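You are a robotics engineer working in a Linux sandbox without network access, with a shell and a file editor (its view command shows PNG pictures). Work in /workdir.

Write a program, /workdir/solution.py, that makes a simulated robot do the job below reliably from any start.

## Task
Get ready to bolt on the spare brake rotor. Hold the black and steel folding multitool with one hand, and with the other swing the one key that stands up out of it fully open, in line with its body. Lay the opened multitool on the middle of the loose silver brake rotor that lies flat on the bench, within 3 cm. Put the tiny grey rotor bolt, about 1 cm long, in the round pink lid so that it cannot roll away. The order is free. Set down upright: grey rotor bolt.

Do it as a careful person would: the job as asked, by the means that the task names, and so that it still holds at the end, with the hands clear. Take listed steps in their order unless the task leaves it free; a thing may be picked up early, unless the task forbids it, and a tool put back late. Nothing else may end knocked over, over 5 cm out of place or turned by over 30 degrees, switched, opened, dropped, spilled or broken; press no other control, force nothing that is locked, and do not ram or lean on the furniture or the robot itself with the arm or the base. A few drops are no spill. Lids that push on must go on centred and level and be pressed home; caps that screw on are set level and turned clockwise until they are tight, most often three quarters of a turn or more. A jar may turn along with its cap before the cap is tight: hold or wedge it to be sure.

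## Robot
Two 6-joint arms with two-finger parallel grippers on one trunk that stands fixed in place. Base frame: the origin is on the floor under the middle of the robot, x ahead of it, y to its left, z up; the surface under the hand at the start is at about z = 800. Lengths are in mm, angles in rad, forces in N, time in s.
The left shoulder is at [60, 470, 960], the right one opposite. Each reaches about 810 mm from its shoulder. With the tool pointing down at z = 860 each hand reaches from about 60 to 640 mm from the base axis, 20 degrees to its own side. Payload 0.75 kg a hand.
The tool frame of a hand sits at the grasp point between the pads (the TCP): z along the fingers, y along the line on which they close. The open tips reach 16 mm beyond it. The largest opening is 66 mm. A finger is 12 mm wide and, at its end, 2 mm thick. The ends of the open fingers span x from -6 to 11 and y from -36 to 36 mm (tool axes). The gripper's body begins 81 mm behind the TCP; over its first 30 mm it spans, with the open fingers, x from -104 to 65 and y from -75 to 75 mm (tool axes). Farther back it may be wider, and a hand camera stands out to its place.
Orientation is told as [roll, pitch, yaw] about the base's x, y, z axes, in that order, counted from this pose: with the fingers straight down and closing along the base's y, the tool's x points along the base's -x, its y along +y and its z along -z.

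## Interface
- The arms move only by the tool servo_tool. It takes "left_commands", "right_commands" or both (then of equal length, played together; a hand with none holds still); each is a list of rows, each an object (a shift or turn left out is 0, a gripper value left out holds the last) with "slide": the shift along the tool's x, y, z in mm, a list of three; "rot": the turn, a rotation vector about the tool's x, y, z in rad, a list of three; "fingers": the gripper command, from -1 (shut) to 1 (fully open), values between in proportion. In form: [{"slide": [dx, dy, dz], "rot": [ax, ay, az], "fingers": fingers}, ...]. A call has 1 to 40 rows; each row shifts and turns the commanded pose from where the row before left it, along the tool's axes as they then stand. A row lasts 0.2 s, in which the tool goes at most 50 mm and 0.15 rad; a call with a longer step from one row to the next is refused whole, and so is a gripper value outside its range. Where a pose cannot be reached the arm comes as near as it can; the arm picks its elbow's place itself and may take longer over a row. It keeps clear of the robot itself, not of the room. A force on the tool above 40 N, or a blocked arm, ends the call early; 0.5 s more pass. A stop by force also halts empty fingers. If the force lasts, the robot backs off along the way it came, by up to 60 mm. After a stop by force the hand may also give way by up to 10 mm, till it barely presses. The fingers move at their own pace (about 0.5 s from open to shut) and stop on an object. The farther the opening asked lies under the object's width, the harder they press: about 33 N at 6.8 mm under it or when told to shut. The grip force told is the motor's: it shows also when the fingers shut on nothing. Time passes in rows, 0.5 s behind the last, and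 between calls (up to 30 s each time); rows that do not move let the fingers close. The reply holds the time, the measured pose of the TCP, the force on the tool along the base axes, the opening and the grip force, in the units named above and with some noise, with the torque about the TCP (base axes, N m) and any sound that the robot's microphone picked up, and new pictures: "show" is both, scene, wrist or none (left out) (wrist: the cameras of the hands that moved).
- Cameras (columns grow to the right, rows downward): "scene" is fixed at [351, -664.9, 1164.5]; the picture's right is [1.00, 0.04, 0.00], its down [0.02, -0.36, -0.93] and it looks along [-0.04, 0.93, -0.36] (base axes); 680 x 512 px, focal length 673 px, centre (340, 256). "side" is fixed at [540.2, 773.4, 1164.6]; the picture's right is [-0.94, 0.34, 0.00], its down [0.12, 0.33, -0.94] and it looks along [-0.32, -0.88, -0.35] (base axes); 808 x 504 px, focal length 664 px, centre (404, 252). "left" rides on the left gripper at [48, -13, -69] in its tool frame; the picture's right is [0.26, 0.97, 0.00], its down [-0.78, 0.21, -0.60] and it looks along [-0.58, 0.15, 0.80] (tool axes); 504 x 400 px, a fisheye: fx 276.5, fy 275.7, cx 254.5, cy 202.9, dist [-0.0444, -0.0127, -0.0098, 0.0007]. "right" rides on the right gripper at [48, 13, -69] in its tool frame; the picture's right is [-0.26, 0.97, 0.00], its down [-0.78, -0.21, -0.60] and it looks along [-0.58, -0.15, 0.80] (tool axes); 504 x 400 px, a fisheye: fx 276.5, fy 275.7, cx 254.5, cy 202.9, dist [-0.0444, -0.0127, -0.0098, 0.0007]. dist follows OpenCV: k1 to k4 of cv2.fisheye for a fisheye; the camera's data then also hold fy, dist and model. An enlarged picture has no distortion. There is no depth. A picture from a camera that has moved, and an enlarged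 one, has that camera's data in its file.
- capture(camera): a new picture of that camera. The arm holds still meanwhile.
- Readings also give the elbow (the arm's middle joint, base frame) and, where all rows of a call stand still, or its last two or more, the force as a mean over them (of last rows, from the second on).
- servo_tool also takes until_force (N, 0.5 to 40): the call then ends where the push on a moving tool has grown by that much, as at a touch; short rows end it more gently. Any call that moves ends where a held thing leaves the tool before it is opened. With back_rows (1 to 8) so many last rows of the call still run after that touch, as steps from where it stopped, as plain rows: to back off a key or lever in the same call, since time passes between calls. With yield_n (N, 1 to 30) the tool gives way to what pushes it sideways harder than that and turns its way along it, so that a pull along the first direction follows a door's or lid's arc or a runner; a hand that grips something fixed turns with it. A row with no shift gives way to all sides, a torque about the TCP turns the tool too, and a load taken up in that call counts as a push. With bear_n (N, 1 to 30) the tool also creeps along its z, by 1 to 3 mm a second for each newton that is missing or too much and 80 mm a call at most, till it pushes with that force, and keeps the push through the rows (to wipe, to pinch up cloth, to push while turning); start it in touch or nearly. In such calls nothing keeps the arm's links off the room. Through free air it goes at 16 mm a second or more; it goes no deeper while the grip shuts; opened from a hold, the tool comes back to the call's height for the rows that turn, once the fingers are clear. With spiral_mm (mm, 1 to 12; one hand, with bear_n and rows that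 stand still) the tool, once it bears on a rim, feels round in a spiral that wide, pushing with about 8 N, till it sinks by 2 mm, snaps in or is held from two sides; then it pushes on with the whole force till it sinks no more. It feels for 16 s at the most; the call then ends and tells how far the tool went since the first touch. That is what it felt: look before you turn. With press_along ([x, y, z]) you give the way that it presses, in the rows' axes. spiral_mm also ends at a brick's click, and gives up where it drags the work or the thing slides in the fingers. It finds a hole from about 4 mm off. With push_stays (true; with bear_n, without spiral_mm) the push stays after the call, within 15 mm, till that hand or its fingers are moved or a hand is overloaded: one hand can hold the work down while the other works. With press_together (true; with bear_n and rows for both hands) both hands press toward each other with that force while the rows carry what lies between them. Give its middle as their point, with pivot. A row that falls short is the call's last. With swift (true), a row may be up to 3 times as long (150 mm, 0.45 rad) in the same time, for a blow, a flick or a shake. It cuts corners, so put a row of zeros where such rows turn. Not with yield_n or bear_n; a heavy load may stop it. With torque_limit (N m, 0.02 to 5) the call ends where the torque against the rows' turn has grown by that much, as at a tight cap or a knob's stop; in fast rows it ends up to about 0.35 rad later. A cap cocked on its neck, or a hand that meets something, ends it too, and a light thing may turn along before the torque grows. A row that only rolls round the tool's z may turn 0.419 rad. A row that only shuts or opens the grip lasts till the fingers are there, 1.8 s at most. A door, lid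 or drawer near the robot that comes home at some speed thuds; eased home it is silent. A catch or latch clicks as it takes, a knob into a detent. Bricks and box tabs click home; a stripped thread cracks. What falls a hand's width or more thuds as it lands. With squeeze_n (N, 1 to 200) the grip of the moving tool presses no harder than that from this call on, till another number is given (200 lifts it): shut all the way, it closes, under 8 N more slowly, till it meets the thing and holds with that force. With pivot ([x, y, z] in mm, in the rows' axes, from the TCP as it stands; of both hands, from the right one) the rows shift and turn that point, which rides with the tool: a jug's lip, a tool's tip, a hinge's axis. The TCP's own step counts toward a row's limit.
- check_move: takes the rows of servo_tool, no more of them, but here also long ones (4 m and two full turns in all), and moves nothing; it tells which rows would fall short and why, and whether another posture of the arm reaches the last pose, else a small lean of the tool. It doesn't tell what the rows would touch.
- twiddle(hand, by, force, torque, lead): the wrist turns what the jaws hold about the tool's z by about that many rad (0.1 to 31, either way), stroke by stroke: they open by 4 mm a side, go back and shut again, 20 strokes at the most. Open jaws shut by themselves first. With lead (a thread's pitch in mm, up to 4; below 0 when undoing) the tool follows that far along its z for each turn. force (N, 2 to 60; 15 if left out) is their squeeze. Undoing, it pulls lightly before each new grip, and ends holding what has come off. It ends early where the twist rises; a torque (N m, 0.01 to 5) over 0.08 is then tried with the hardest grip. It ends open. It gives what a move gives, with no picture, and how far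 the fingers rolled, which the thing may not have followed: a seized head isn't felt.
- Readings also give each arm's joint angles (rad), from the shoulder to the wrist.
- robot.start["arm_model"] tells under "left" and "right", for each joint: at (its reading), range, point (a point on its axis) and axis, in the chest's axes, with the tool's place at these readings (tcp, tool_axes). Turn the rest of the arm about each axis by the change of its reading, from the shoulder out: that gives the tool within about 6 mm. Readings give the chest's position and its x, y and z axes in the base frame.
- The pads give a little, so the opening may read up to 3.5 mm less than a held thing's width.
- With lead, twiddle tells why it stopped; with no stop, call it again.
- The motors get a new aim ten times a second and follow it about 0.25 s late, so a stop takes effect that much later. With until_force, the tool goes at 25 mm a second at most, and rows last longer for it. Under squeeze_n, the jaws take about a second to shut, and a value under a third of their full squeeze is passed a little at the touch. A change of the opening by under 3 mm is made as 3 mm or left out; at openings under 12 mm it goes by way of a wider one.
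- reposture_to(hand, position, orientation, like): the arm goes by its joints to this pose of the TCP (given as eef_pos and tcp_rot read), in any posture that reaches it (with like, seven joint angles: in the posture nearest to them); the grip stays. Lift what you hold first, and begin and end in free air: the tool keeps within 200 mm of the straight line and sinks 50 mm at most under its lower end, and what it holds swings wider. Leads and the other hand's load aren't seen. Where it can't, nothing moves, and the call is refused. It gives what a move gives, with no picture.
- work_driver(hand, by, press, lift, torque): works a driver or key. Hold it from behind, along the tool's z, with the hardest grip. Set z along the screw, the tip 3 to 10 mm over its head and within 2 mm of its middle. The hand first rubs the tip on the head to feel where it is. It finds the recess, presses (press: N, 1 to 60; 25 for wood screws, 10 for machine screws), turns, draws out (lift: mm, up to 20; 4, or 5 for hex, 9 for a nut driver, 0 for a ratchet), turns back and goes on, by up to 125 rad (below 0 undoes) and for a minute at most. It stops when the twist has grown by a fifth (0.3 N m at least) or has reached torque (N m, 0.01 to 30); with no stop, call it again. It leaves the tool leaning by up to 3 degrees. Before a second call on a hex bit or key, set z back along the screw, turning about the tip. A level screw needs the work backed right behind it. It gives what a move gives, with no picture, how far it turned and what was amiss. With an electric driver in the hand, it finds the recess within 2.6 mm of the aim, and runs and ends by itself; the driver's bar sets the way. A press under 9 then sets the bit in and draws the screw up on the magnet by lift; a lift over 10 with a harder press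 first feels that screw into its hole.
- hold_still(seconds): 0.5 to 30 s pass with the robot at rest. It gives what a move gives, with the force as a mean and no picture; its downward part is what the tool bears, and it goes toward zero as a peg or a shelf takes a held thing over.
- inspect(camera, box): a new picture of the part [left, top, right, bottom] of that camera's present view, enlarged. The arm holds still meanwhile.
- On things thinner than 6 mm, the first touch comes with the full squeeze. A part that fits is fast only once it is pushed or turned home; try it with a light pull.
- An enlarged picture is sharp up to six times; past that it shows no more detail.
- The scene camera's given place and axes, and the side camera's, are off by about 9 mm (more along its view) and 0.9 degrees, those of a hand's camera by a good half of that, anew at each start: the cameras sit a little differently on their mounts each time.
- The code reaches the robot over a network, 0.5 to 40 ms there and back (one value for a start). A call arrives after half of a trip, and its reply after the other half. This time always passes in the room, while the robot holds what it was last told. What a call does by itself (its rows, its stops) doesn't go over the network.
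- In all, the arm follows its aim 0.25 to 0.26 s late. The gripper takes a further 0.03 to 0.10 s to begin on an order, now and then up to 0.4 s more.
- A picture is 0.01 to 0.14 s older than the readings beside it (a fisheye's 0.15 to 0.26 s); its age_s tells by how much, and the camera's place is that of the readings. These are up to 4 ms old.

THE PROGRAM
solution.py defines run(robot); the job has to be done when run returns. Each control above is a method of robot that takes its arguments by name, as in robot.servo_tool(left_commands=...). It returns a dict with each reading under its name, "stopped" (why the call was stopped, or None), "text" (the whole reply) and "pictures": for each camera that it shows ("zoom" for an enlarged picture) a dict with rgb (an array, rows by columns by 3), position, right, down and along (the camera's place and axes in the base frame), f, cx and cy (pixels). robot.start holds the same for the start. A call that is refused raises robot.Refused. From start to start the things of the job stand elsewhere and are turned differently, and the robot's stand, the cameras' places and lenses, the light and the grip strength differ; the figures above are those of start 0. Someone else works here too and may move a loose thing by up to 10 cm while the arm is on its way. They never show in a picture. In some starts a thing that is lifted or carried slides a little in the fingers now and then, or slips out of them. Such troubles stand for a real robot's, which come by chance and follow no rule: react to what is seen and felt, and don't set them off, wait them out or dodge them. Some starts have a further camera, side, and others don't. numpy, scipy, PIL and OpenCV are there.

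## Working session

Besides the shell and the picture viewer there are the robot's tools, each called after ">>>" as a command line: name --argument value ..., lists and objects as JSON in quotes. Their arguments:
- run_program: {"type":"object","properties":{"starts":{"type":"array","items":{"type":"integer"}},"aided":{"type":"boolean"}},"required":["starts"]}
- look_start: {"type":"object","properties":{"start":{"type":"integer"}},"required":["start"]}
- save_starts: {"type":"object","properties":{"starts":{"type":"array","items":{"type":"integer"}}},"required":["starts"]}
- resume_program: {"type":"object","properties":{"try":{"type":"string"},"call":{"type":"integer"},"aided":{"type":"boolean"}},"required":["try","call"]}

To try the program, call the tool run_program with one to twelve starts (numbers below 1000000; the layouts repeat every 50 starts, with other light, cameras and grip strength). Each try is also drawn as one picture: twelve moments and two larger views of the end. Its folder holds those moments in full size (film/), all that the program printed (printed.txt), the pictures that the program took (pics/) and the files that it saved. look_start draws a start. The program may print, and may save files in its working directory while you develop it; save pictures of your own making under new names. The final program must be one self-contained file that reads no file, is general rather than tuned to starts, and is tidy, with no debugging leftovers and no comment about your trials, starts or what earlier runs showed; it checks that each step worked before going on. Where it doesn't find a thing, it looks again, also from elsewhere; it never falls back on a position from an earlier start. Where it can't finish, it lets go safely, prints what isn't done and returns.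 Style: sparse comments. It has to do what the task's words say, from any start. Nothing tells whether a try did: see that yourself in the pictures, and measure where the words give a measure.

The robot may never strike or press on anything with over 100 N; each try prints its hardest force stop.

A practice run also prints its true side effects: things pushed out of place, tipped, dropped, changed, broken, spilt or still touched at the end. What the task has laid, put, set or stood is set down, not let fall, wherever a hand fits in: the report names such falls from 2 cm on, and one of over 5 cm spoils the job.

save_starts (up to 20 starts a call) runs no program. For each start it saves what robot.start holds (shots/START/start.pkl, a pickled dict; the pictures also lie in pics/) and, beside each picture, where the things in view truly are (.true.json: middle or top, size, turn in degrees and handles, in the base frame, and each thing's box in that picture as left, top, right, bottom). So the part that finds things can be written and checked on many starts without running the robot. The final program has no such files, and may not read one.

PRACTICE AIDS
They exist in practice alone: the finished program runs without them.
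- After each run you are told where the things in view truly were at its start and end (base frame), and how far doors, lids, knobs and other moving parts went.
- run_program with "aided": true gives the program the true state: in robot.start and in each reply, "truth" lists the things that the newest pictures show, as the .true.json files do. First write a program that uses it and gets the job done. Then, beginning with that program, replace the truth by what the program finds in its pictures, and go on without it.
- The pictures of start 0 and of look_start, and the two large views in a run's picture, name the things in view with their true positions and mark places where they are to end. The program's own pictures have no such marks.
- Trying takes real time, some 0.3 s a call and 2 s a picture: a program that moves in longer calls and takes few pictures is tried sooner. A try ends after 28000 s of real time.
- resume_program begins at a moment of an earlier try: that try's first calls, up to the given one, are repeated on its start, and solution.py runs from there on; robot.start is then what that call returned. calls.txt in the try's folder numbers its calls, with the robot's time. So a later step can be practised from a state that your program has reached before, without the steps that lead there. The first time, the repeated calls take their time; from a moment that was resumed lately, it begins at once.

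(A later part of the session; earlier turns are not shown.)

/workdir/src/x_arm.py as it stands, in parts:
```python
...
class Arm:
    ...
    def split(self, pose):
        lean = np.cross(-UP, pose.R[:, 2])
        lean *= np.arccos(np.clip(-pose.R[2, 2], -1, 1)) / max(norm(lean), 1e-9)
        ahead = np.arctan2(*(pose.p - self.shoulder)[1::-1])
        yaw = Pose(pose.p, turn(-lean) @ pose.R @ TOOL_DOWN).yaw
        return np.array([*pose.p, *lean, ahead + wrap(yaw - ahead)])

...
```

>>> run_program --starts '[136,137,138,139,140,141,142,143,144,145,146,147]'

```text
start 136: the program ran to its end; ended at 445 s after 290 calls; force stops 0; side effects: none; picture: runs/042_start136/film.png
truly, at the start (base frame, mm): folding multitool middle [532.0, -66.0, 807.0], turned -90.0 degrees; star key middle [540.0, -92.0, 821.0], turned to 70.0 degrees (shut 0.0, open 180.0); slotted brake rotor middle [377.0, 248.0, 801.0], turned -177.0 degrees; spare bolt middle [417.0, -168.0, 805.0], turned 163.0 degrees; pink lid top [323.0, 18.0, 802.0], turned 70.0 degrees; pink tub lid middle [323.0, 18.0, 806.0], turned 70.0 degrees; three millimetre key middle [518.0, -85.0, 807.0], turned to -0.0 degrees (shut 0.0, open 180.0); cross-head key middle [529.0, -84.0, 807.0], turned to -0.0 degrees (shut 0.0, open 180.0); four millimetre key middle [524.0, -51.0, 807.0], turned to -0.0 degrees (shut 0.0, open 180.0); five millimetre key middle [535.0, -54.0, 807.0], turned to -0.0 degrees (shut 0.0, open 180.0); thinnest hex key middle [545.0, -45.0, 807.0], turned to -0.0 degrees (shut 0.0, open 180.0); pink rag middle [624.0, -374.0, 816.0], its own corners [[625.0, -224.0, 803.0], [603.0, -474.0, 803.0], [605.0, -517.0, 806.0], [737.0, -309.0, 808.0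]], 38% lying open
truly, at the end (base frame, mm): folding multitool middle [379.0, 256.0, 809.0], turned -94.0 degrees; star key middle [384.0, 210.0, 809.0], turned to 180.0 degrees (shut 0.0, open 180.0); slotted brake rotor middle [377.0, 248.0, 801.0], turned -177.0 degrees; spare bolt middle [317.0, 3.0, 807.0], turned 152.0 degrees; pink lid top [323.0, 19.0, 802.0], turned 70.0 degrees; four millimetre key middle [372.0, 272.0, 809.0], turned to -0.0 degrees (shut 0.0, open 180.0); five millimetre key middle [383.0, 268.0, 809.0], turned to -0.0 degrees (shut 0.0, open 180.0); thinnest hex key middle [394.0, 277.0, 809.0], turned to -0.0 degrees (shut 0.0, open 180.0); three millimetre key middle [364.0, 238.0, 809.0], turned to -0.0 degrees (shut 0.0, open 180.0); cross-head key middle [375.0, 239.0, 809.0], turned to -0.0 degrees (shut 0.0, open 180.0); pink rag middle [624.0, -374.0, 816.0], its own corners [[625.0, -224.0, 803.0], [603.0, -474.0, 803.0], [605.0, -517.0, 806.0], [737.0, -309.0, 808.0]], 38% lying open; grey shop towel middle [379.0, -750.0, 806.0], its own corners [[238.0, -599.0, 805.0], [252.0, -896.0, 803.0], [507.0, -901.0, 807.0], [518.0, -603.0, 803.0]], 89% lying open; pink tub lid middle [323.0, 19.0, 806.0], turned 70.0 degrees
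truly, parts that move: star key turns from 0 (shut) to 180 (open) degrees: 70 at the start, 70 to 180 on the way, 180 at the end; three millimetre key turns from 0 (shut) to 180 (open) degrees: -0 at the start, -0 to -0 on the way, -0 at the end; cross-head key turns from 0 (shut) to 180 (open) degrees: -0 at the start, -0 to -0 on the way, -0 at the end; four millimetre key turns from 0 (shut) to 180 (open) degrees: -0 at the start, -0 to -0 on the way, -0 at the end; five millimetre key turns from 0 (shut) to 180 (open) degrees: -0 at the start, -0 to -0 on the way, -0 at the end; thinnest hex key turns from 0 (shut) to 180 (open) degrees: -0 at the start, -0 to -0 on the way, -0 at the end; pliers handle turns from 0 (shut) to 32 (open) degrees: 0 at the start, 0 to 0 on the way, 0 at the end

start 137: the program ran to its end; ended at 380 s after 248 calls; force stops 0; side effects: none; picture: runs/042_start137/film.png
truly, at the start (base frame, mm): folding multitool middle [534.0, -76.0, 807.0], turned -90.0 degrees; star key middle [542.0, -102.0, 821.0], turned to 70.0 degrees (shut 0.0, open 180.0); slotted brake rotor middle [326.0, 130.0, 801.0], turned 84.0 degrees; spare bolt middle [363.0, -259.0, 805.0], turned -103.0 degrees; pink lid top [334.0, -126.0, 802.0], turned -99.0 degrees; pink tub lid middle [334.0, -126.0, 806.0], turned -99.0 degrees; four millimetre key middle [526.0, -61.0, 807.0], turned to -0.0 degrees (shut 0.0, open 180.0); five millimetre key middle [537.0, -64.0, 807.0], turned to -0.0 degrees (shut 0.0, open 180.0); thinnest hex key middle [547.0, -55.0, 807.0], turned to -0.0 degrees (shut 0.0, open 180.0); three millimetre key middle [520.0, -95.0, 807.0], turned to -0.0 degrees (shut 0.0, open 180.0); cross-head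 key middle [531.0, -94.0, 807.0], turned to -0.0 degrees (shut 0.0, open 180.0); pink rag middle [624.0, -424.0, 816.0], its own corners [[625.0, -274.0, 803.0], [603.0, -524.0, 803.0], [605.0, -567.0, 806.0], [737.0, -359.0, 808.0]], 38% lying open
truly, at the end (base frame, mm): folding multitool middle [329.0, 135.0, 809.0], turned -103.0 degrees; star key middle [326.0, 88.0, 809.0], turned to 180.0 degrees (shut 0.0, open 180.0); slotted brake rotor middle [326.0, 130.0, 801.0], turned 84.0 degrees; spare bolt middle [323.0, -144.0, 807.0], turned -6.0 degrees; pink lid top [335.0, -125.0, 802.0], turned -99.0 degrees; four millimetre key middle [324.0, 152.0, 809.0], turned to -0.0 degrees (shut 0.0, open 180.0); thinnest hex key middle [347.0, 153.0, 809.0], turned to -0.0 degrees (shut 0.0, open 180.0); five millimetre key middle [334.0, 147.0, 809.0], turned to -0.0 degrees (shut 0.0, open 180.0); three millimetre key middle [311.0, 119.0, 809.0], turned to -0.0 degrees (shut 0.0, open 180.0); cross-head key middle [322.0, 118.0, 809.0], turned to -0.0 degrees (shut 0.0, open 180.0); pink tub lid middle [335.0, -125.0, 806.0], turned -99.0 degrees; pink rag middle [624.0, -424.0, 816.0], its own corners [[625.0, -274.0, 803.0], [603.0, -524.0, 803.0], [605.0, -567.0, 806.0], [737.0, -359.0, 808.0]], 38% lying open; green star driver middle [380.0, 829.0, 806.0], turned -90.0 degrees
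truly, parts that move: star key turns from 0 (shut) to 180 (open) degrees: 70 at the start, 70 to 180 on the way, 180 at the end; four millimetre key turns from 0 (shut) to 180 (open) degrees: -0 at the start, -0 to -0 on the way, -0 at the end; five millimetre key turns from 0 (shut) to 180 (open) degrees: -0 at the start, -0 to -0 on the way, -0 at the end; thinnest hex key turns from 0 (shut) to 180 (open) degrees: -0 at the start, -0 to -0 on the way, -0 at the end; three millimetre key turns from 0 (shut) to 180 (open) degrees: -0 at the start, -0 to -0 on the way, -0 at the end; cross-head key turns from 0 (shut) to 180 (open) degrees: -0 at the start, -0 to -0 on the way, -0 at the end; pliers handle turns from 0 (shut) to 32 (open) degrees: 0 at the start, 0 to 0 on the way, 0 at the end

start 138: the program ran to its end; ended at 353 s after 233 calls; force stops 0; side effects: none; picture: runs/042_start138/film.png
truly, at the start (base frame, mm): folding multitool middle [477.0, 65.0, 807.0], turned -90.0 degrees; star key middle [485.0, 39.0, 821.0], turned to 70.0 degrees (shut 0.0, open 180.0); slotted brake rotor middle [309.0, 247.0, 801.0], turned -157.0 degrees; spare bolt middle [468.0, -109.0, 805.0], turned 30.0 degrees; pink lid top [310.0, -132.0, 802.0], turned -80.0 degrees; pink tub lid middle [310.0, -132.0, 806.0], turned -80.0 degrees; four millimetre key middle [469.0, 80.0, 807.0], turned to -0.0 degrees (shut 0.0, open 180.0); five millimetre key middle [480.0, 78.0, 807.0], turned to -0.0 degrees (shut 0.0, open 180.0); thinnest hex key middle [491.0, 87.0, 807.0], turned to -0.0 degrees (shut 0.0, open 180.0); three millimetre key middle [464.0, 46.0, 807.0], turned to -0.0 degrees (shut 0.0, open 180.0); cross-head key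 middle [474.0, 47.0, 807.0], turned to -0.0 degrees (shut 0.0, open 180.0)
truly, at the end (base frame, mm): folding multitool middle [311.0, 254.0, 809.0], turned -101.0 degrees; star key middle [310.0, 207.0, 809.0], turned to 180.0 degrees (shut 0.0, open 180.0); slotted brake rotor middle [309.0, 247.0, 801.0], turned -157.0 degrees; spare bolt middle [297.0, -145.0, 807.0], turned 57.0 degrees; pink lid top [310.0, -132.0, 802.0], turned -80.0 degrees; four millimetre key middle [306.0, 270.0, 809.0], turned to -0.0 degrees (shut 0.0, open 180.0); thinnest hex key middle [328.0, 272.0, 809.0], turned to -0.0 degrees (shut 0.0, open 180.0); five millimetre key middle [316.0, 265.0, 809.0], turned to -0.0 degrees (shut 0.0, open 180.0); three millimetre key middle [294.0, 237.0, 809.0], turned to -0.0 degrees (shut 0.0, open 180.0); cross-head key middle [305.0, 237.0, 809.0], turned to -0.0 degrees (shut 0.0, open 180.0); pink tub lid middle [310.0, -132.0, 806.0], turned -80.0 degrees; pink rag middle [624.0, -424.0, 816.0], its own corners [[625.0, -274.0, 803.0], [603.0, -524.0, 803.0], [605.0, -567.0, 806.0], [737.0, -359.0, 808.0]], 38% lying open; green star driver middle [380.0, 829.0, 806.0], turned -90.0 degrees
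truly, parts that move: star key turns from 0 (shut) to 180 (open) degrees: 70 at the start, 70 to 180 on the way, 180 at the end; four millimetre key turns from 0 (shut) to 180 (open) degrees: -0 at the start, -0 to -0 on the way, -0 at the end; five millimetre key turns from 0 (shut) to 180 (open) degrees: -0 at the start, -0 to -0 on the way, -0 at the end; thinnest hex key turns from 0 (shut) to 180 (open) degrees: -0 at the start, -0 to -0 on the way, -0 at the end; three millimetre key turns from 0 (shut) to 180 (open) degrees: -0 at the start, -0 to -0 on the way, -0 at the end; cross-head key turns from 0 (shut) to 180 (open) degrees: -0 at the start, -0 to -0 on the way, -0 at the end; pliers handle turns from 0 (shut) to 32 (open) degrees: 0 at the start, 0 to 0 on the way, 0 at the end

start 139: the program ran to its end; ended at 342 s after 219 calls; force stops 0; side effects: none; picture: runs/042_start139/film.png
truly, at the start (base frame, mm): folding multitool middle [594.0, -173.0, 807.0], turned -90.0 degrees; star key middle [602.0, -199.0, 821.0], turned to 70.0 degrees (shut 0.0, open 180.0); slotted brake rotor middle [461.0, 240.0, 801.0], turned 114.0 degrees; spare bolt middle [505.0, -157.0, 805.0], turned -8.0 degrees; pink lid top [355.0, -35.0, 802.0], turned -2.0 degrees; pink tub lid middle [355.0, -35.0, 806.0], turned -2.0 degrees; three millimetre key middle [581.0, -192.0, 807.0], turned to -0.0 degrees (shut 0.0, open 180.0); four millimetre key middle [586.0, -158.0, 807.0], turned to -0.0 degrees (shut 0.0, open 180.0); cross-head key middle [591.0, -191.0, 807.0], turned to -0.0 degrees (shut 0.0, open 180.0); five millimetre key middle [597.0, -160.0, 807.0], turned to -0.0 degrees (shut 0.0, open 180.0); thinnest hex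 key middle [607.0, -151.0, 807.0], turned to -0.0 degrees (shut 0.0, open 180.0)
truly, at the end (base frame, mm): folding multitool middle [462.0, 248.0, 809.0], turned -89.0 degrees; star key middle [471.0, 202.0, 809.0], turned to 180.0 degrees (shut 0.0, open 180.0); slotted brake rotor middle [461.0, 240.0, 801.0], turned 114.0 degrees; spare bolt middle [340.0, -54.0, 807.0], turned 13.0 degrees; pink lid top [355.0, -35.0, 802.0], turned -2.0 degrees; four millimetre key middle [454.0, 263.0, 809.0], turned to -0.0 degrees (shut 0.0, open 180.0); five millimetre key middle [465.0, 260.0, 809.0], turned to -0.0 degrees (shut 0.0, open 180.0); thinnest hex key middle [475.0, 269.0, 809.0], turned to -0.0 degrees (shut 0.0, open 180.0); three millimetre key middle [449.0, 228.0, 809.0], turned to -0.0 degrees (shut 0.0, open 180.0); cross-head key middle [460.0, 230.0, 809.0], turned to -0.0 degrees (shut 0.0, open 180.0); green star driver middle [430.0, 779.0, 806.0], turned -90.0 degrees; pink tub lid middle [355.0, -35.0, 806.0], turned -2.0 degrees; pink rag middle [674.0, -474.0, 816.0], its own corners [[675.0, -323.0, 803.0], [653.0, -574.0, 803.0], [656.0, -617.0, 806.0], [787.0, -408.0, 808.0]], 38% lying open
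truly, parts that move: star key turns from 0 (shut) to 180 (open) degrees: 70 at the start, 70 to 180 on the way, 180 at the end; three millimetre key turns from 0 (shut) to 180 (open) degrees: -0 at the start, -0 to -0 on the way, -0 at the end; four millimetre key turns from 0 (shut) to 180 (open) degrees: -0 at the start, -0 to -0 on the way, -0 at the end; cross-head key turns from 0 (shut) to 180 (open) degrees: -0 at the start, -0 to -0 on the way, -0 at the end; five millimetre key turns from 0 (shut) to 180 (open) degrees: -0 at the start, -0 to -0 on the way, -0 at the end; thinnest hex key turns from 0 (shut) to 180 (open) degrees: -0 at the start, -0 to -0 on the way, -0 at the end; pliers handle turns from 0 (shut) to 32 (open) degrees: 0 at the start, 0 to 0 on the way, 0 at the end

start 140: the program ran to its end; ended at 364 s after 231 calls; force stops 0; side effects: none; picture: runs/042_start140/film.png
truly, at the start (base frame, mm): folding multitool middle [572.0, 18.0, 807.0], turned -90.0 degrees; star key middle [580.0, -8.0, 821.0], turned to 70.0 degrees (shut 0.0, open 180.0); slotted brake rotor middle [407.0, 257.0, 801.0], turned 130.0 degrees; spare bolt middle [597.0, -89.0, 805.0], turned 166.0 degrees; pink lid top [405.0, -30.0, 802.0], turned 7.0 degrees; pink tub lid middle [405.0, -30.0, 806.0], turned 7.0 degrees; four millimetre key middle [564.0, 33.0, 807.0], turned to -0.0 degrees (shut 0.0, open 180.0); five millimetre key middle [575.0, 30.0, 807.0], turned to -0.0 degrees (shut 0.0, open 180.0); thinnest hex key middle [586.0, 39.0, 807.0], turned to -0.0 degrees (shut 0.0, open 180.0); three millimetre key middle [558.0, -1.0, 807.0], turned to -0.0 degrees (shut 0.0, open 180.0); cross-head key middle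 [569.0, 0.0, 807.0], turned to -0.0 degrees (shut 0.0, open 180.0)
truly, at the end (base frame, mm): folding multitool middle [409.0, 264.0, 809.0], turned -90.0 degrees; star key middle [416.0, 218.0, 809.0], turned to 180.0 degrees (shut 0.0, open 180.0); slotted brake rotor middle [407.0, 257.0, 801.0], turned 130.0 degrees; spare bolt middle [389.0, -48.0, 807.0], turned 169.0 degrees; pink lid top [405.0, -30.0, 802.0], turned 7.0 degrees; four millimetre key middle [401.0, 280.0, 809.0], turned to -0.0 degrees (shut 0.0, open 180.0); five millimetre key middle [412.0, 277.0, 809.0], turned to -0.0 degrees (shut 0.0, open 180.0); thinnest hex key middle [422.0, 286.0, 809.0], turned to -0.0 degrees (shut 0.0, open 180.0); three millimetre key middle [395.0, 245.0, 809.0], turned to -0.0 degrees (shut 0.0, open 180.0); cross-head key middle [406.0, 247.0, 809.0], turned to -0.0 degrees (shut 0.0, open 180.0); pink rag middle [674.0, -424.0, 816.0], its own corners [[675.0, -274.0, 803.0], [653.0, -524.0, 803.0], [655.0, -567.0, 806.0], [787.0, -359.0, 808.0]], 38% lying open; pink tub lid middle [405.0, -30.0, 806.0], turned 7.0 degrees; green star driver middle [430.0, 829.0, 806.0], turned -90.0 degrees
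truly, parts that move: star key turns from 0 (shut) to 180 (open) degrees: 70 at the start, 70 to 180 on the way, 180 at the end; four millimetre key turns from 0 (shut) to 180 (open) degrees: -0 at the start, -0 to -0 on the way, -0 at the end; five millimetre key turns from 0 (shut) to 180 (open) degrees: -0 at the start, -0 to -0 on the way, -0 at the end; thinnest hex key turns from 0 (shut) to 180 (open) degrees: -0 at the start, -0 to -0 on the way, -0 at the end; three millimetre key turns from 0 (shut) to 180 (open) degrees: -0 at the start, -0 to -0 on the way, -0 at the end; cross-head key turns from 0 (shut) to 180 (open) degrees: -0 at the start, -0 to -0 on the way, -0 at the end; pliers handle turns from 0 (shut) to 32 (open) degrees: 0 at the start, 0 to 0 on the way, 0 at the end

start 141: the program ran to its end; ended at 336 s after 224 calls; force stops 0; side effects: none; picture: runs/042_start141/film.png
truly, at the start (base frame, mm): folding multitool middle [536.0, -59.0, 807.0], turned -90.0 degrees; star key middle [544.0, -85.0, 821.0], turned to 70.0 degrees (shut 0.0, open 180.0); slotted brake rotor middle [391.0, 223.0, 801.0], turned 65.0 degrees; spare bolt middle [482.0, -285.0, 805.0], turned -93.0 degrees; pink lid top [364.0, -144.0, 802.0], turned 98.0 degrees; pink tub lid middle [364.0, -144.0, 806.0], turned 98.0 degrees; four millimetre key middle [528.0, -44.0, 807.0], turned to -0.0 degrees (shut 0.0, open 180.0); five millimetre key middle [539.0, -47.0, 807.0], turned to -0.0 degrees (shut 0.0, open 180.0); thinnest hex key middle [549.0, -38.0, 807.0], turned to -0.0 degrees (shut 0.0, open 180.0); three millimetre key middle [522.0, -78.0, 807.0], turned to -0.0 degrees (shut 0.0, open 180.0); cross-head key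 middle [533.0, -77.0, 807.0], turned to -0.0 degrees (shut 0.0, open 180.0)
truly, at the end (base frame, mm): folding multitool middle [393.0, 228.0, 809.0], turned -95.0 degrees; star key middle [397.0, 182.0, 809.0], turned to 180.0 degrees (shut 0.0, open 180.0); slotted brake rotor middle [392.0, 222.0, 801.0], turned 65.0 degrees; spare bolt middle [351.0, -159.0, 807.0], turned -69.0 degrees; pink lid top [364.0, -144.0, 802.0], turned 98.0 degrees; four millimetre key middle [386.0, 245.0, 809.0], turned to -0.0 degrees (shut 0.0, open 180.0); five millimetre key middle [397.0, 241.0, 809.0], turned to -0.0 degrees (shut 0.0, open 180.0); thinnest hex key middle [408.0, 249.0, 809.0], turned to -0.0 degrees (shut 0.0, open 180.0); three millimetre key middle [378.0, 211.0, 809.0], turned to -0.0 degrees (shut 0.0, open 180.0); cross-head key middle [389.0, 211.0, 809.0], turned to -0.0 degrees (shut 0.0, open 180.0); pink tub lid middle [364.0, -144.0, 806.0], turned 98.0 degrees; grey shop towel middle [429.0, -750.0, 806.0], its own corners [[288.0, -599.0, 805.0], [302.0, -896.0, 803.0], [557.0, -901.0, 807.0], [568.0, -603.0, 803.0]], 89% lying open; pink rag middle [674.0, -374.0, 816.0], its own corners [[675.0, -224.0, 803.0], [653.0, -474.0, 803.0], [655.0, -517.0, 806.0], [787.0, -309.0, 808.0]], 38% lying open
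truly, parts that move: star key turns from 0 (shut) to 180 (open) degrees: 70 at the start, 70 to 180 on the way, 180 at the end; four millimetre key turns from 0 (shut) to 180 (open) degrees: -0 at the start, -0 to -0 on the way, -0 at the end; five millimetre key turns from 0 (shut) to 180 (open) degrees: -0 at the start, -0 to -0 on the way, -0 at the end; thinnest hex key turns from 0 (shut) to 180 (open) degrees: -0 at the start, -0 to -0 on the way, -0 at the end; three millimetre key turns from 0 (shut) to 180 (open) degrees: -0 at the start, -0 to -0 on the way, -0 at the end; cross-head key turns from 0 (shut) to 180 (open) degrees: -0 at the start, -0 to -0 on the way, -0 at the end; pliers handle turns from 0 (shut) to 32 (open) degrees: 0 at the start, 0 to 0 on the way, 0 at the end

start 142: the program ran to its end; ended at 328 s after 223 calls; force stops 0; side effects: none; picture: runs/042_start142/film.png
truly, at the start (base frame, mm): folding multitool middle [565.0, -50.0, 807.0], turned -90.0 degrees; star key middle [573.0, -76.0, 821.0], turned to 70.0 degrees (shut 0.0, open 180.0); slotted brake rotor middle [521.0, 231.0, 801.0], turned 170.0 degrees; spare bolt middle [494.0, -260.0, 805.0], turned 149.0 degrees; pink lid top [377.0, -110.0, 802.0], turned -70.0 degrees; pink tub lid middle [377.0, -110.0, 806.0], turned -70.0 degrees; three millimetre key middle [551.0, -69.0, 807.0], turned to -0.0 degrees (shut 0.0, open 180.0); cross-head key middle [562.0, -68.0, 807.0], turned to -0.0 degrees (shut 0.0, open 180.0); four millimetre key middle [557.0, -35.0, 807.0], turned to -0.0 degrees (shut 0.0, open 180.0); five millimetre key middle [568.0, -38.0, 807.0], turned to -0.0 degrees (shut 0.0, open 180.0); thinnest hex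 key middle [578.0, -29.0, 807.0], turned to -0.0 degrees (shut 0.0, open 180.0); pink rag middle [674.0, -424.0, 816.0], its own corners [[675.0, -274.0, 803.0], [653.0, -524.0, 803.0], [655.0, -567.0, 806.0], [787.0, -359.0, 808.0]], 38% lying open
truly, at the end (base frame, mm): folding multitool middle [524.0, 235.0, 809.0], turned -89.0 degrees; star key middle [532.0, 190.0, 809.0], turned to 180.0 degrees (shut 0.0, open 180.0); slotted brake rotor middle [521.0, 231.0, 801.0], turned 170.0 degrees; spare bolt middle [364.0, -125.0, 807.0], turned 172.0 degrees; pink lid top [377.0, -110.0, 802.0], turned -70.0 degrees; four millimetre key middle [515.0, 251.0, 809.0], turned to -0.0 degrees (shut 0.0, open 180.0); five millimetre key middle [526.0, 248.0, 809.0], turned to -0.0 degrees (shut 0.0, open 180.0); thinnest hex key middle [537.0, 257.0, 809.0], turned to -0.0 degrees (shut 0.0, open 180.0); three millimetre key middle [510.0, 216.0, 809.0], turned to -0.0 degrees (shut 0.0, open 180.0); cross-head key middle [521.0, 218.0, 809.0], turned to -0.0 degrees (shut 0.0, open 180.0); pink tub lid middle [377.0, -110.0, 806.0], turned -70.0 degrees; pink rag middle [674.0, -424.0, 816.0], its own corners [[675.0, -274.0, 803.0], [653.0, -524.0, 803.0], [655.0, -567.0, 806.0], [787.0, -359.0, 808.0]], 38% lying open; green star driver middle [430.0, 829.0, 806.0], turned -90.0 degrees
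truly, parts that move: star key turns from 0 (shut) to 180 (open) degrees: 70 at the start, 70 to 180 on the way, 180 at the end; three millimetre key turns from 0 (shut) to 180 (open) degrees: -0 at the start, -0 to -0 on the way, -0 at the end; cross-head key turns from 0 (shut) to 180 (open) degrees: -0 at the start, -0 to -0 on the way, -0 at the end; four millimetre key turns from 0 (shut) to 180 (open) degrees: -0 at the start, -0 to -0 on the way, -0 at the end; five millimetre key turns from 0 (shut) to 180 (open) degrees: -0 at the start, -0 to -0 on the way, -0 at the end; thinnest hex key turns from 0 (shut) to 180 (open) degrees: -0 at the start, -0 to -0 on the way, -0 at the end; pliers handle turns from 0 (shut) to 32 (open) degrees: 0 at the start, 0 to 0 on the way, 0 at the end

start 143: the program ran to its end; ended at 532 s after 336 calls; force stops 0; side effects: none; picture: runs/042_start143/film.png
truly, at the start (base frame, mm): folding multitool middle [558.0, 34.0, 807.0], turned -90.0 degrees; star key middle [566.0, 8.0, 821.0], turned to 70.0 degrees (shut 0.0, open 180.0); slotted brake rotor middle [362.0, 120.0, 801.0], turned -19.0 degrees; spare bolt middle [536.0, -183.0, 805.0], turned -51.0 degrees; pink lid top [367.0, -212.0, 802.0], turned -84.0 degrees; four millimetre key middle [550.0, 49.0, 807.0], turned to -0.0 degrees (shut 0.0, open 180.0); pink tub lid middle [367.0, -212.0, 806.0], turned -84.0 degrees; three millimetre key middle [545.0, 15.0, 807.0], turned to -0.0 degrees (shut 0.0, open 180.0); five millimetre key middle [561.0, 46.0, 807.0], turned to -0.0 degrees (shut 0.0, open 180.0); cross-head key middle [555.0, 16.0, 807.0], turned to -0.0 degrees (shut 0.0, open 180.0); thinnest hex key middle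 [572.0, 55.0, 807.0], turned to -0.0 degrees (shut 0.0, open 180.0)
truly, at the end (base frame, mm): folding multitool middle [364.0, 125.0, 809.0], turned -99.0 degrees; star key middle [365.0, 79.0, 810.0], turned to 176.8 degrees (shut 0.0, open 180.0); slotted brake rotor middle [362.0, 120.0, 801.0], turned -19.0 degrees; spare bolt middle [352.0, -224.0, 807.0], turned -85.0 degrees; pink lid top [368.0, -211.0, 802.0], turned -84.0 degrees; pink tub lid middle [368.0, -211.0, 806.0], turned -84.0 degrees; four millimetre key middle [359.0, 141.0, 809.0], turned to -0.0 degrees (shut 0.0, open 180.0); thinnest hex key middle [381.0, 144.0, 809.0], turned to -0.0 degrees (shut 0.0, open 180.0); five millimetre key middle [369.0, 137.0, 809.0], turned to -0.0 degrees (shut 0.0, open 180.0); three millimetre key middle [348.0, 108.0, 809.0], turned to -0.0 degrees (shut 0.0, open 180.0); cross-head key middle [358.0, 108.0, 809.0], turned to -0.0 degrees (shut 0.0, open 180.0); green star driver middle [430.0, 779.0, 806.0], turned -90.0 degrees; pink rag middle [674.0, -474.0, 816.0], its own corners [[675.0, -324.0, 803.0], [653.0, -574.0, 803.0], [655.0, -617.0, 806.0], [787.0, -409.0, 808.0]], 38% lying open
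truly, parts that move: star key turns from 0 (shut) to 180 (open) degrees: 70 at the start, 68.1 to 180 on the way, 176.8 at the end; four millimetre key turns from 0 (shut) to 180 (open) degrees: -0 at the start, -0 to -0 on the way, -0 at the end; three millimetre key turns from 0 (shut) to 180 (open) degrees: -0 at the start, -0 to -0 on the way, -0 at the end; five millimetre key turns from 0 (shut) to 180 (open) degrees: -0 at the start, -0 to -0 on the way, -0 at the end; cross-head key turns from 0 (shut) to 180 (open) degrees: -0 at the start, -0 to -0 on the way, -0 at the end; thinnest hex key turns from 0 (shut) to 180 (open) degrees: -0 at the start, -0 to -0 on the way, -0 at the end

start 144: the program ran to its end; ended at 277 s after 186 calls; force stops 0; side effects: none; picture: runs/042_start144/film.png
truly, at the start (base frame, mm): folding multitool middle [487.0, -59.0, 807.0], turned -90.0 degrees; star key middle [495.0, -85.0, 821.0], turned to 70.0 degrees (shut 0.0, open 180.0); slotted brake rotor middle [369.0, 255.0, 801.0], turned -112.0 degrees; spare bolt middle [362.0, -337.0, 805.0], turned 125.0 degrees; pink lid top [318.0, -156.0, 802.0], turned 18.0 degrees; four millimetre key middle [479.0, -44.0, 807.0], turned to -0.0 degrees (shut 0.0, open 180.0); five millimetre key middle [490.0, -46.0, 807.0], turned to -0.0 degrees (shut 0.0, open 180.0); thinnest hex key middle [500.0, -37.0, 807.0], turned to -0.0 degrees (shut 0.0, open 180.0); three millimetre key middle [473.0, -78.0, 807.0], turned to -0.0 degrees (shut 0.0, open 180.0); cross-head key middle [484.0, -77.0, 807.0], turned to -0.0 degrees (shut 0.0, open 180.0); pink tub lid middle [318.0, -156.0, 806.0], turned 18.0 degrees; pink rag middle [624.0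, -474.0, 816.0], its own corners [[625.0, -324.0, 803.0], [603.0, -574.0, 803.0], [605.0, -617.0, 806.0], [737.0, -409.0, 808.0]], 38% lying open; combination pliers middle [761.0, -407.0, 805.0], turned -173.0 degrees; pliers handle middle [757.0, -425.0, 805.0], turned to 0.0 degrees (shut 0.0, open 32.0)
truly, at the end (base frame, mm): folding multitool middle [372.0, 262.0, 809.0], turned -92.0 degrees; star key middle [378.0, 216.0, 809.0], turned to 180.0 degrees (shut 0.0, open 180.0); slotted brake rotor middle [369.0, 255.0, 801.0], turned -112.0 degrees; spare bolt middle [305.0, -172.0, 807.0], turned 152.0 degrees; pink lid top [318.0, -156.0, 802.0], turned 18.0 degrees; four millimetre key middle [364.0, 278.0, 809.0], turned to -0.0 degrees (shut 0.0, open 180.0); five millimetre key middle [375.0, 274.0, 809.0], turned to -0.0 degrees (shut 0.0, open 180.0); thinnest hex key middle [386.0, 283.0, 809.0], turned to -0.0 degrees (shut 0.0, open 180.0); three millimetre key middle [358.0, 243.0, 809.0], turned to -0.0 degrees (shut 0.0, open 180.0); cross-head key middle [368.0, 244.0, 809.0], turned to -0.0 degrees (shut 0.0, open 180.0); pink tub lid middle [318.0, -156.0, 806.0], turned 18.0 degrees; green star driver middle [380.0, 779.0, 806.0], turned -90.0 degrees; pink rag middle [624.0, -474.0, 816.0], its own corners [[625.0, -324.0, 803.0], [603.0, -574.0, 803.0], [605.0, -617.0, 806.0], [737.0, -409.0, 808.0]], 38% lying open
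truly, parts that move: star key turns from 0 (shut) to 180 (open) degrees: 70 at the start, 70 to 180 on the way, 180 at the end; four millimetre key turns from 0 (shut) to 180 (open) degrees: -0 at the start, -0 to -0 on the way, -0 at the end; five millimetre key turns from 0 (shut) to 180 (open) degrees: -0 at the start, -0 to -0 on the way, -0 at the end; thinnest hex key turns from 0 (shut) to 180 (open) degrees: -0 at the start, -0 to -0 on the way, -0 at the end; three millimetre key turns from 0 (shut) to 180 (open) degrees: -0 at the start, -0 to -0 on the way, -0 at the end; cross-head key turns from 0 (shut) to 180 (open) degrees: -0 at the start, -0 to -0 on the way, -0 at the end; pliers handle turns from 0 (shut) to 32 (open) degrees: 0 at the start, 0 to 0 on the way, 0 at the end

start 145: the program ran to its end; ended at 285 s after 194 calls; force stops 0; side effects: none; picture: runs/042_start145/film.png
truly, at the start (base frame, mm): folding multitool middle [522.0, 18.0, 807.0], turned -90.0 degrees; star key middle [530.0, -8.0, 821.0], turned to 70.0 degrees (shut 0.0, open 180.0); slotted brake rotor middle [437.0, 229.0, 801.0], turned 178.0 degrees; spare bolt middle [450.0, -375.0, 805.0], turned -53.0 degrees; pink lid top [348.0, -107.0, 802.0], turned -122.0 degrees; four millimetre key middle [514.0, 33.0, 807.0], turned to -0.0 degrees (shut 0.0, open 180.0); five millimetre key middle [525.0, 30.0, 807.0], turned to -0.0 degrees (shut 0.0, open 180.0); thinnest hex key middle [536.0, 39.0, 807.0], turned to -0.0 degrees (shut 0.0, open 180.0); three millimetre key middle [508.0, -1.0, 807.0], turned to -0.0 degrees (shut 0.0, open 180.0); cross-head key middle [519.0, 0.0, 807.0], turned to -0.0 degrees (shut 0.0, open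 180.0); pink tub lid middle [348.0, -107.0, 806.0], turned -122.0 degrees
truly, at the end (base frame, mm): folding multitool middle [439.0, 237.0, 809.0], turned -92.0 degrees; star key middle [445.0, 191.0, 809.0], turned to 180.0 degrees (shut 0.0, open 180.0); slotted brake rotor middle [437.0, 229.0, 801.0], turned 178.0 degrees; spare bolt middle [335.0, -121.0, 807.0], turned -16.0 degrees; pink lid top [349.0, -106.0, 802.0], turned -122.0 degrees; four millimetre key middle [432.0, 252.0, 809.0], turned to -0.0 degrees (shut 0.0, open 180.0); five millimetre key middle [442.0, 249.0, 809.0], turned to -0.0 degrees (shut 0.0, open 180.0); thinnest hex key middle [454.0, 258.0, 809.0], turned to -0.0 degrees (shut 0.0, open 180.0); three millimetre key middle [425.0, 218.0, 809.0], turned to -0.0 degrees (shut 0.0, open 180.0); cross-head key middle [436.0, 219.0, 809.0], turned to -0.0 degrees (shut 0.0, open 180.0); pink tub lid middle [349.0, -106.0, 806.0], turned -122.0 degrees; green star driver middle [380.0, 779.0, 806.0], turned -90.0 degrees; pink rag middle [624.0, -474.0, 816.0], its own corners [[625.0, -324.0, 803.0], [603.0, -574.0, 803.0], [605.0, -617.0, 806.0], [737.0, -409.0, 808.0]], 38% lying open
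truly, parts that move: star key turns from 0 (shut) to 180 (open) degrees: 70 at the start, 70 to 180 on the way, 180 at the end; four millimetre key turns from 0 (shut) to 180 (open) degrees: -0 at the start, -0 to -0 on the way, -0 at the end; five millimetre key turns from 0 (shut) to 180 (open) degrees: -0 at the start, -0 to -0 on the way, -0 at the end; thinnest hex key turns from 0 (shut) to 180 (open) degrees: -0 at the start, -0 to -0 on the way, -0 at the end; three millimetre key turns from 0 (shut) to 180 (open) degrees: -0 at the start, -0 to -0 on the way, -0 at the end; cross-head key turns from 0 (shut) to 180 (open) degrees: -0 at the start, -0 to -0 on the way, -0 at the end; pliers handle turns from 0 (shut) to 32 (open) degrees: 0 at the start, 0 to 0 on the way, 0 at the end

start 146: the program ran to its end; ended at 348 s after 225 calls; force stops 0; side effects: none; picture: runs/042_start146/film.png
truly, at the start (base frame, mm): folding multitool middle [546.0, -124.0, 807.0], turned -90.0 degrees; star key middle [554.0, -150.0, 821.0], turned to 70.0 degrees (shut 0.0, open 180.0); slotted brake rotor middle [353.0, 298.0, 801.0], turned -121.0 degrees; spare bolt middle [379.0, -217.0, 805.0], turned 97.0 degrees; pink lid top [320.0, -56.0, 802.0], turned 86.0 degrees; pink tub lid middle [320.0, -56.0, 806.0], turned 86.0 degrees; three millimetre key middle [533.0, -143.0, 807.0], turned to -0.0 degrees (shut 0.0, open 180.0); cross-head key middle [543.0, -142.0, 807.0], turned to -0.0 degrees (shut 0.0, open 180.0); four millimetre key middle [538.0, -109.0, 807.0], turned to -0.0 degrees (shut 0.0, open 180.0); five millimetre key middle [549.0, -111.0, 807.0], turned to -0.0 degrees (shut 0.0, open 180.0); thinnest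 hex key middle [559.0, -102.0, 807.0], turned to -0.0 degrees (shut 0.0, open 180.0); pink rag middle [624.0, -424.0, 816.0], its own corners [[625.0, -273.0, 803.0], [603.0, -524.0, 803.0], [606.0, -567.0, 806.0], [737.0, -358.0, 808.0]], 38% lying open
truly, at the end (base frame, mm): folding multitool middle [356.0, 307.0, 809.0], turned -89.0 degrees; star key middle [365.0, 261.0, 809.0], turned to 180.0 degrees (shut 0.0, open 180.0); slotted brake rotor middle [353.0, 298.0, 801.0], turned -121.0 degrees; spare bolt middle [310.0, -74.0, 807.0], turned 116.0 degrees; pink lid top [319.0, -56.0, 802.0], turned 86.0 degrees; four millimetre key middle [348.0, 322.0, 809.0], turned to -0.0 degrees (shut 0.0, open 180.0); five millimetre key middle [359.0, 319.0, 809.0], turned to -0.0 degrees (shut 0.0, open 180.0); thinnest hex key middle [369.0, 328.0, 809.0], turned to -0.0 degrees (shut 0.0, open 180.0); three millimetre key middle [343.0, 287.0, 809.0], turned to -0.0 degrees (shut 0.0, open 180.0); cross-head key middle [353.0, 289.0, 809.0], turned to -0.0 degrees (shut 0.0, open 180.0); pink rag middle [624.0, -424.0, 816.0], its own corners [[625.0, -273.0, 803.0], [603.0, -524.0, 803.0], [606.0, -567.0, 806.0], [737.0, -358.0, 808.0]], 38% lying open; pink tub lid middle [319.0, -56.0, 806.0], turned 86.0 degrees; green star driver middle [380.0, 829.0, 806.0], turned -90.0 degrees
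truly, parts that move: star key turns from 0 (shut) to 180 (open) degrees: 70 at the start, 70 to 180 on the way, 180 at the end; three millimetre key turns from 0 (shut) to 180 (open) degrees: -0 at the start, -0 to -0 on the way, -0 at the end; cross-head key turns from 0 (shut) to 180 (open) degrees: -0 at the start, -0 to -0 on the way, -0 at the end; four millimetre key turns from 0 (shut) to 180 (open) degrees: -0 at the start, -0 to -0 on the way, -0 at the end; five millimetre key turns from 0 (shut) to 180 (open) degrees: -0 at the start, -0 to -0 on the way, -0 at the end; thinnest hex key turns from 0 (shut) to 180 (open) degrees: -0 at the start, -0 to -0 on the way, -0 at the end; pliers handle turns from 0 (shut) to 32 (open) degrees: 0 at the start, 0 to 0 on the way, 0 at the end; inner race turns from 0 (shut) to 360 (open) degrees: 0 at the start, 0 to 0 on the way, 0 at the end

start 147: the program ran to its end; ended at 371 s after 243 calls; force stops 0; side effects: none; picture: runs/042_start147/film.png
truly, at the start (base frame, mm): folding multitool middle [483.0, 128.0, 807.0], turned -90.0 degrees; star key middle [491.0, 102.0, 821.0], turned to 70.0 degrees (shut 0.0, open 180.0); slotted brake rotor middle [325.0, 176.0, 801.0], turned 19.0 degrees; spare bolt middle [508.0, -198.0, 805.0], turned 152.0 degrees; pink lid top [304.0, -139.0, 802.0], turned -88.0 degrees; four millimetre key middle [475.0, 143.0, 807.0], turned to -0.0 degrees (shut 0.0, open 180.0); five millimetre key middle [486.0, 141.0, 807.0], turned to -0.0 degrees (shut 0.0, open 180.0); three millimetre key middle [470.0, 109.0, 807.0], turned to -0.0 degrees (shut 0.0, open 180.0); thinnest hex key middle [497.0, 150.0, 807.0], turned to -0.0 degrees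 (shut 0.0, open 180.0); cross-head key middle [480.0, 110.0, 807.0], turned to -0.0 degrees (shut 0.0, open 180.0); pink tub lid middle [304.0, -139.0, 806.0], turned -88.0 degrees
truly, at the end (base frame, mm): folding multitool middle [328.0, 182.0, 809.0], turned -105.0 degrees; star key middle [324.0, 135.0, 809.0], turned to 180.0 degrees (shut 0.0, open 180.0); slotted brake rotor middle [325.0, 176.0, 801.0], turned 19.0 degrees; spare bolt middle [290.0, -158.0, 807.0], turned 173.0 degrees; pink lid top [303.0, -140.0, 802.0], turned -88.0 degrees; four millimetre key middle [325.0, 199.0, 809.0], turned to -0.0 degrees (shut 0.0, open 180.0); thinnest hex key middle [347.0, 199.0, 809.0], turned to -0.0 degrees (shut 0.0, open 180.0); five millimetre key middle [334.0, 193.0, 809.0], turned to -0.0 degrees (shut 0.0, open 180.0); three millimetre key middle [310.0, 167.0, 809.0], turned to -0.0 degrees (shut 0.0, open 180.0); cross-head key middle [321.0, 165.0, 809.0], turned to -0.0 degrees (shut 0.0, open 180.0); pink tub lid middle [303.0, -140.0, 806.0], turned -88.0 degrees; pink rag middle [624.0, -424.0, 816.0], its own corners [[625.0, -274.0, 803.0], [603.0, -524.0, 803.0], [605.0, -567.0, 806.0], [737.0, -359.0, 808.0]], 38% lying open
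truly, parts that move: star key turns from 0 (shut) to 180 (open) degrees: 70 at the start, 70 to 180 on the way, 180 at the end; four millimetre key turns from 0 (shut) to 180 (open) degrees: -0 at the start, -0 to -0 on the way, -0 at the end; five millimetre key turns from 0 (shut) to 180 (open) degrees: -0 at the start, -0 to -0 on the way, -0 at the end; three millimetre key turns from 0 (shut) to 180 (open) degrees: -0 at the start, -0 to -0 on the way, -0 at the end; thinnest hex key turns from 0 (shut) to 180 (open) degrees: -0 at the start, -0 to -0 on the way, -0 at the end; cross-head key turns from 0 (shut) to 180 (open) degrees: -0 at the start, -0 to -0 on the way, -0 at the end; pliers handle turns from 0 (shut) to 32 (open) degrees: 0 at the start, 0 to 0 on the way, 0 at the end
```

```bash
cd /workdir && for d in runs/042_start*; do r=$(grep reposture $d/calls.txt | awk '{printf "%s ", $1}'); n=$(grep -c reposture $d/calls.txt); p=$(cat $d/printed.txt); if [ $n -gt 4 ] || [ -n "$p" ]; then echo "$d: reposture at $r printed [$p]"; fi; done; awk '$1>190 && $4!="servo_tool" {printf "%s:%s(%d) ", $1, substr($4,1,3), $2}' runs/042_start143/calls.txt; echo; ls runs/042_start143/pics | grep png | tail -50 | tr '\n' ' '
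```

```text
runs/042_start136: reposture at 1 2 34 36 120 122 288 290  printed []
runs/042_start137: reposture at 1 2 31 33 246 248  printed []
runs/042_start143: reposture at 1 2 98 104 128 134 220 224 277 280 295 298 313 316 334 336  printed []
191:ins(300) 192:ins(300) 194:ins(303) 210:ins(329) 211:ins(329) 212:ins(330) 215:ins(336) 220:rep(344) 224:rep(353) 226:ins(358) 227:ins(358) 230:ins(364) 231:ins(365) 232:ins(365) 235:ins(375) 238:ins(380) 239:ins(380) 241:ins(384) 243:ins(386) 248:ins(397) 249:cap(398) 250:cap(398) 252:ins(399) 253:cap(399) 254:cap(399) 264:ins(415) 265:ins(415) 268:ins(423) 269:ins(423) 270:ins(423) 272:ins(431) 273:ins(431) 274:ins(432) 275:ins(432) 277:rep(435) 280:rep(442) 282:ins(446) 283:ins(446) 286:ins(451) 287:ins(451) 288:ins(452) 290:ins(459) 291:ins(459) 292:ins(460) 293:ins(461) 295:rep(463) 298:rep(471) 300:ins(475) 301:ins(475) 304:ins(483) 305:ins(483) 306:ins(484) 308:ins(491) 309:ins(491) 310:ins(492) 311:ins(493) 313:rep(495) 316:rep(502) 318:ins(506) 319:ins(507) 322:ins(515) 323:ins(515) 324:ins(516) 325:cap(516) 328:cap(523) 330:ins(525) 331:ins(525) 334:rep(530) 336:rep(532) 
268_zoom.png 269_zoom.png 270_zoom.png 273_zoom.png 276_zoom.png 277_zoom.png 280_zoom.png 282_zoom.png 287_zoom.png 288_left.png 289_left.png 291_zoom.png 292_left.png 293_left.png 304_zoom.png 305_zoom.png 308_zoom.png 309_zoom.png 310_zoom.png 313_zoom.png 314_zoom.png 315_zoom.png 316_zoom.png 323_zoom.png 324_zoom.png 327_zoom.png 328_zoom.png 329_zoom.png 332_zoom.png 333_zoom.png 334_zoom.png 335_zoom.png 342_zoom.png 343_zoom.png 346_zoom.png 347_zoom.png 348_zoom.png 351_zoom.png 352_zoom.png 353_zoom.png 354_zoom.png 361_zoom.png 362_zoom.png 366_zoom.png 367_zoom.png 368_zoom.png 369_left.png 372_right.png 374_zoom.png 375_zoom.png 
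```

View /workdir/runs/042_start143/film.png

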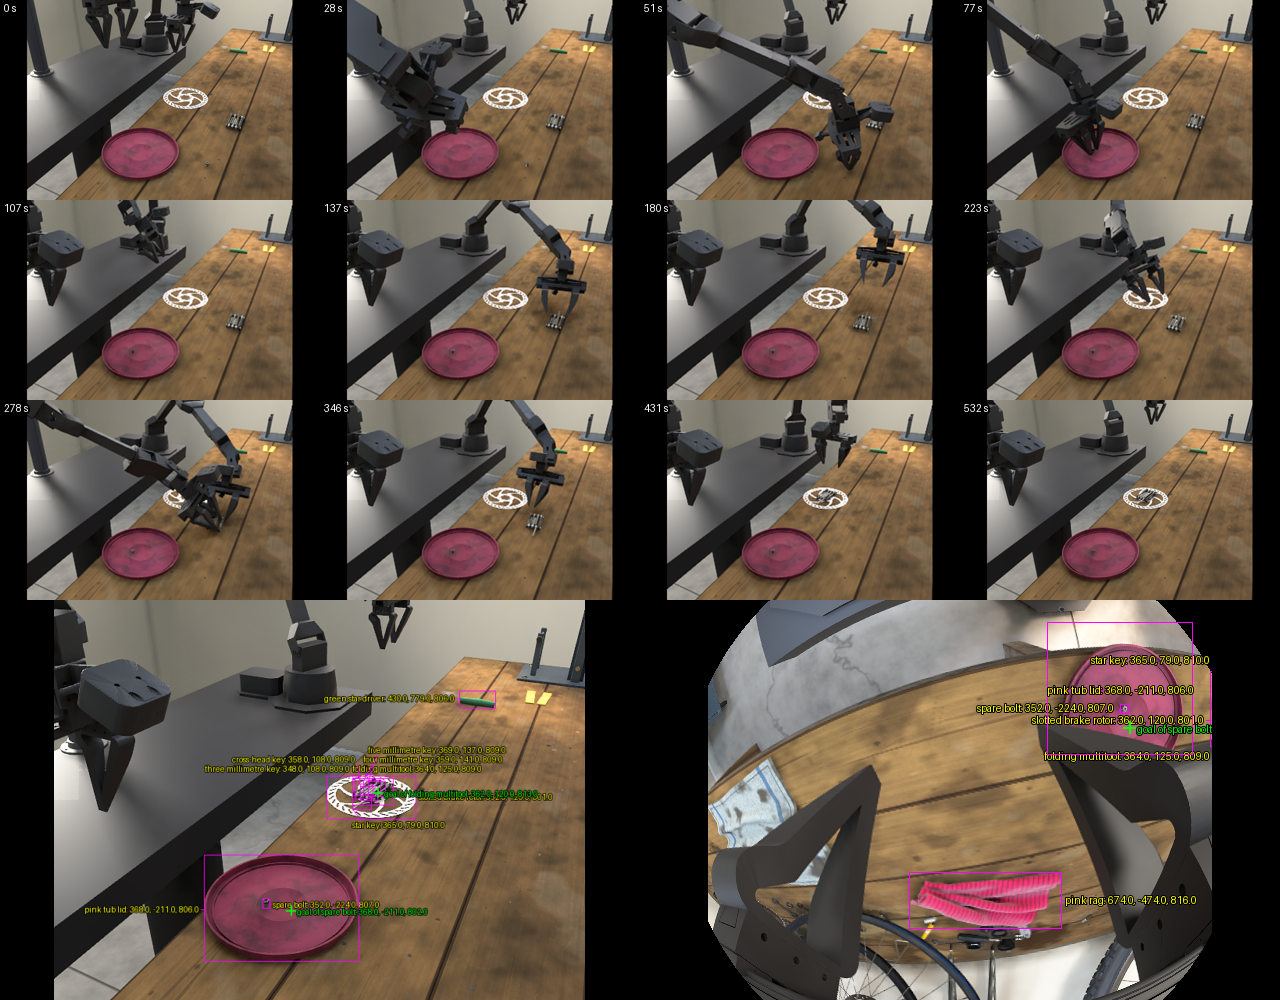

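```bash
cd /workdir && python3 - <<'EOF'
import cv2, numpy as np
d='runs/042_start143/pics/'
names='270_zoom 273_zoom 276_zoom 277_zoom 304_zoom 305_zoom 308_zoom 309_zoom 310_zoom 313_zoom 314_zoom 315_zoom 316_zoom 366_zoom 367_zoom 368_zoom'.split()
ims=[]
for n in names:
    im=cv2.resize(cv2.imread(d+n+'.png'),(320,320)); cv2.putText(im,n,(4,18),0,.6,(0,255,0),2); ims.append(im)
cv2.imwrite('v/a.png',np.vstack([np.hstack(ims[i:i+4]) for i in range(0,16,4)]))
EOF
cat runs/042_start143/pics/316_zoom.json | head -c 700; echo; cat lg.sh
```

```text
{"position": [361.0, 196.3, 997.0], "right": [0.9933, 0.1141, -0.0166], "down": [0.0947, -0.7253, 0.6819], "along": [0.0657, -0.6789, -0.7314], "f": 825.8, "cx": 284.1, "cy": 584.9, "age_s": 0.236}
#!/bin/bash
# lg.sh RUN[_startS]: compact log
f=$(ls /workdir/runs/$(printf %03d ${1%%_*})_start${2:-*}/log.txt)
cat $f | sed 's/array//g; s/np.float64//g; s/  */ /g; s/\[ /[/g; s/\.0\b//g' | cut -c1-200
```

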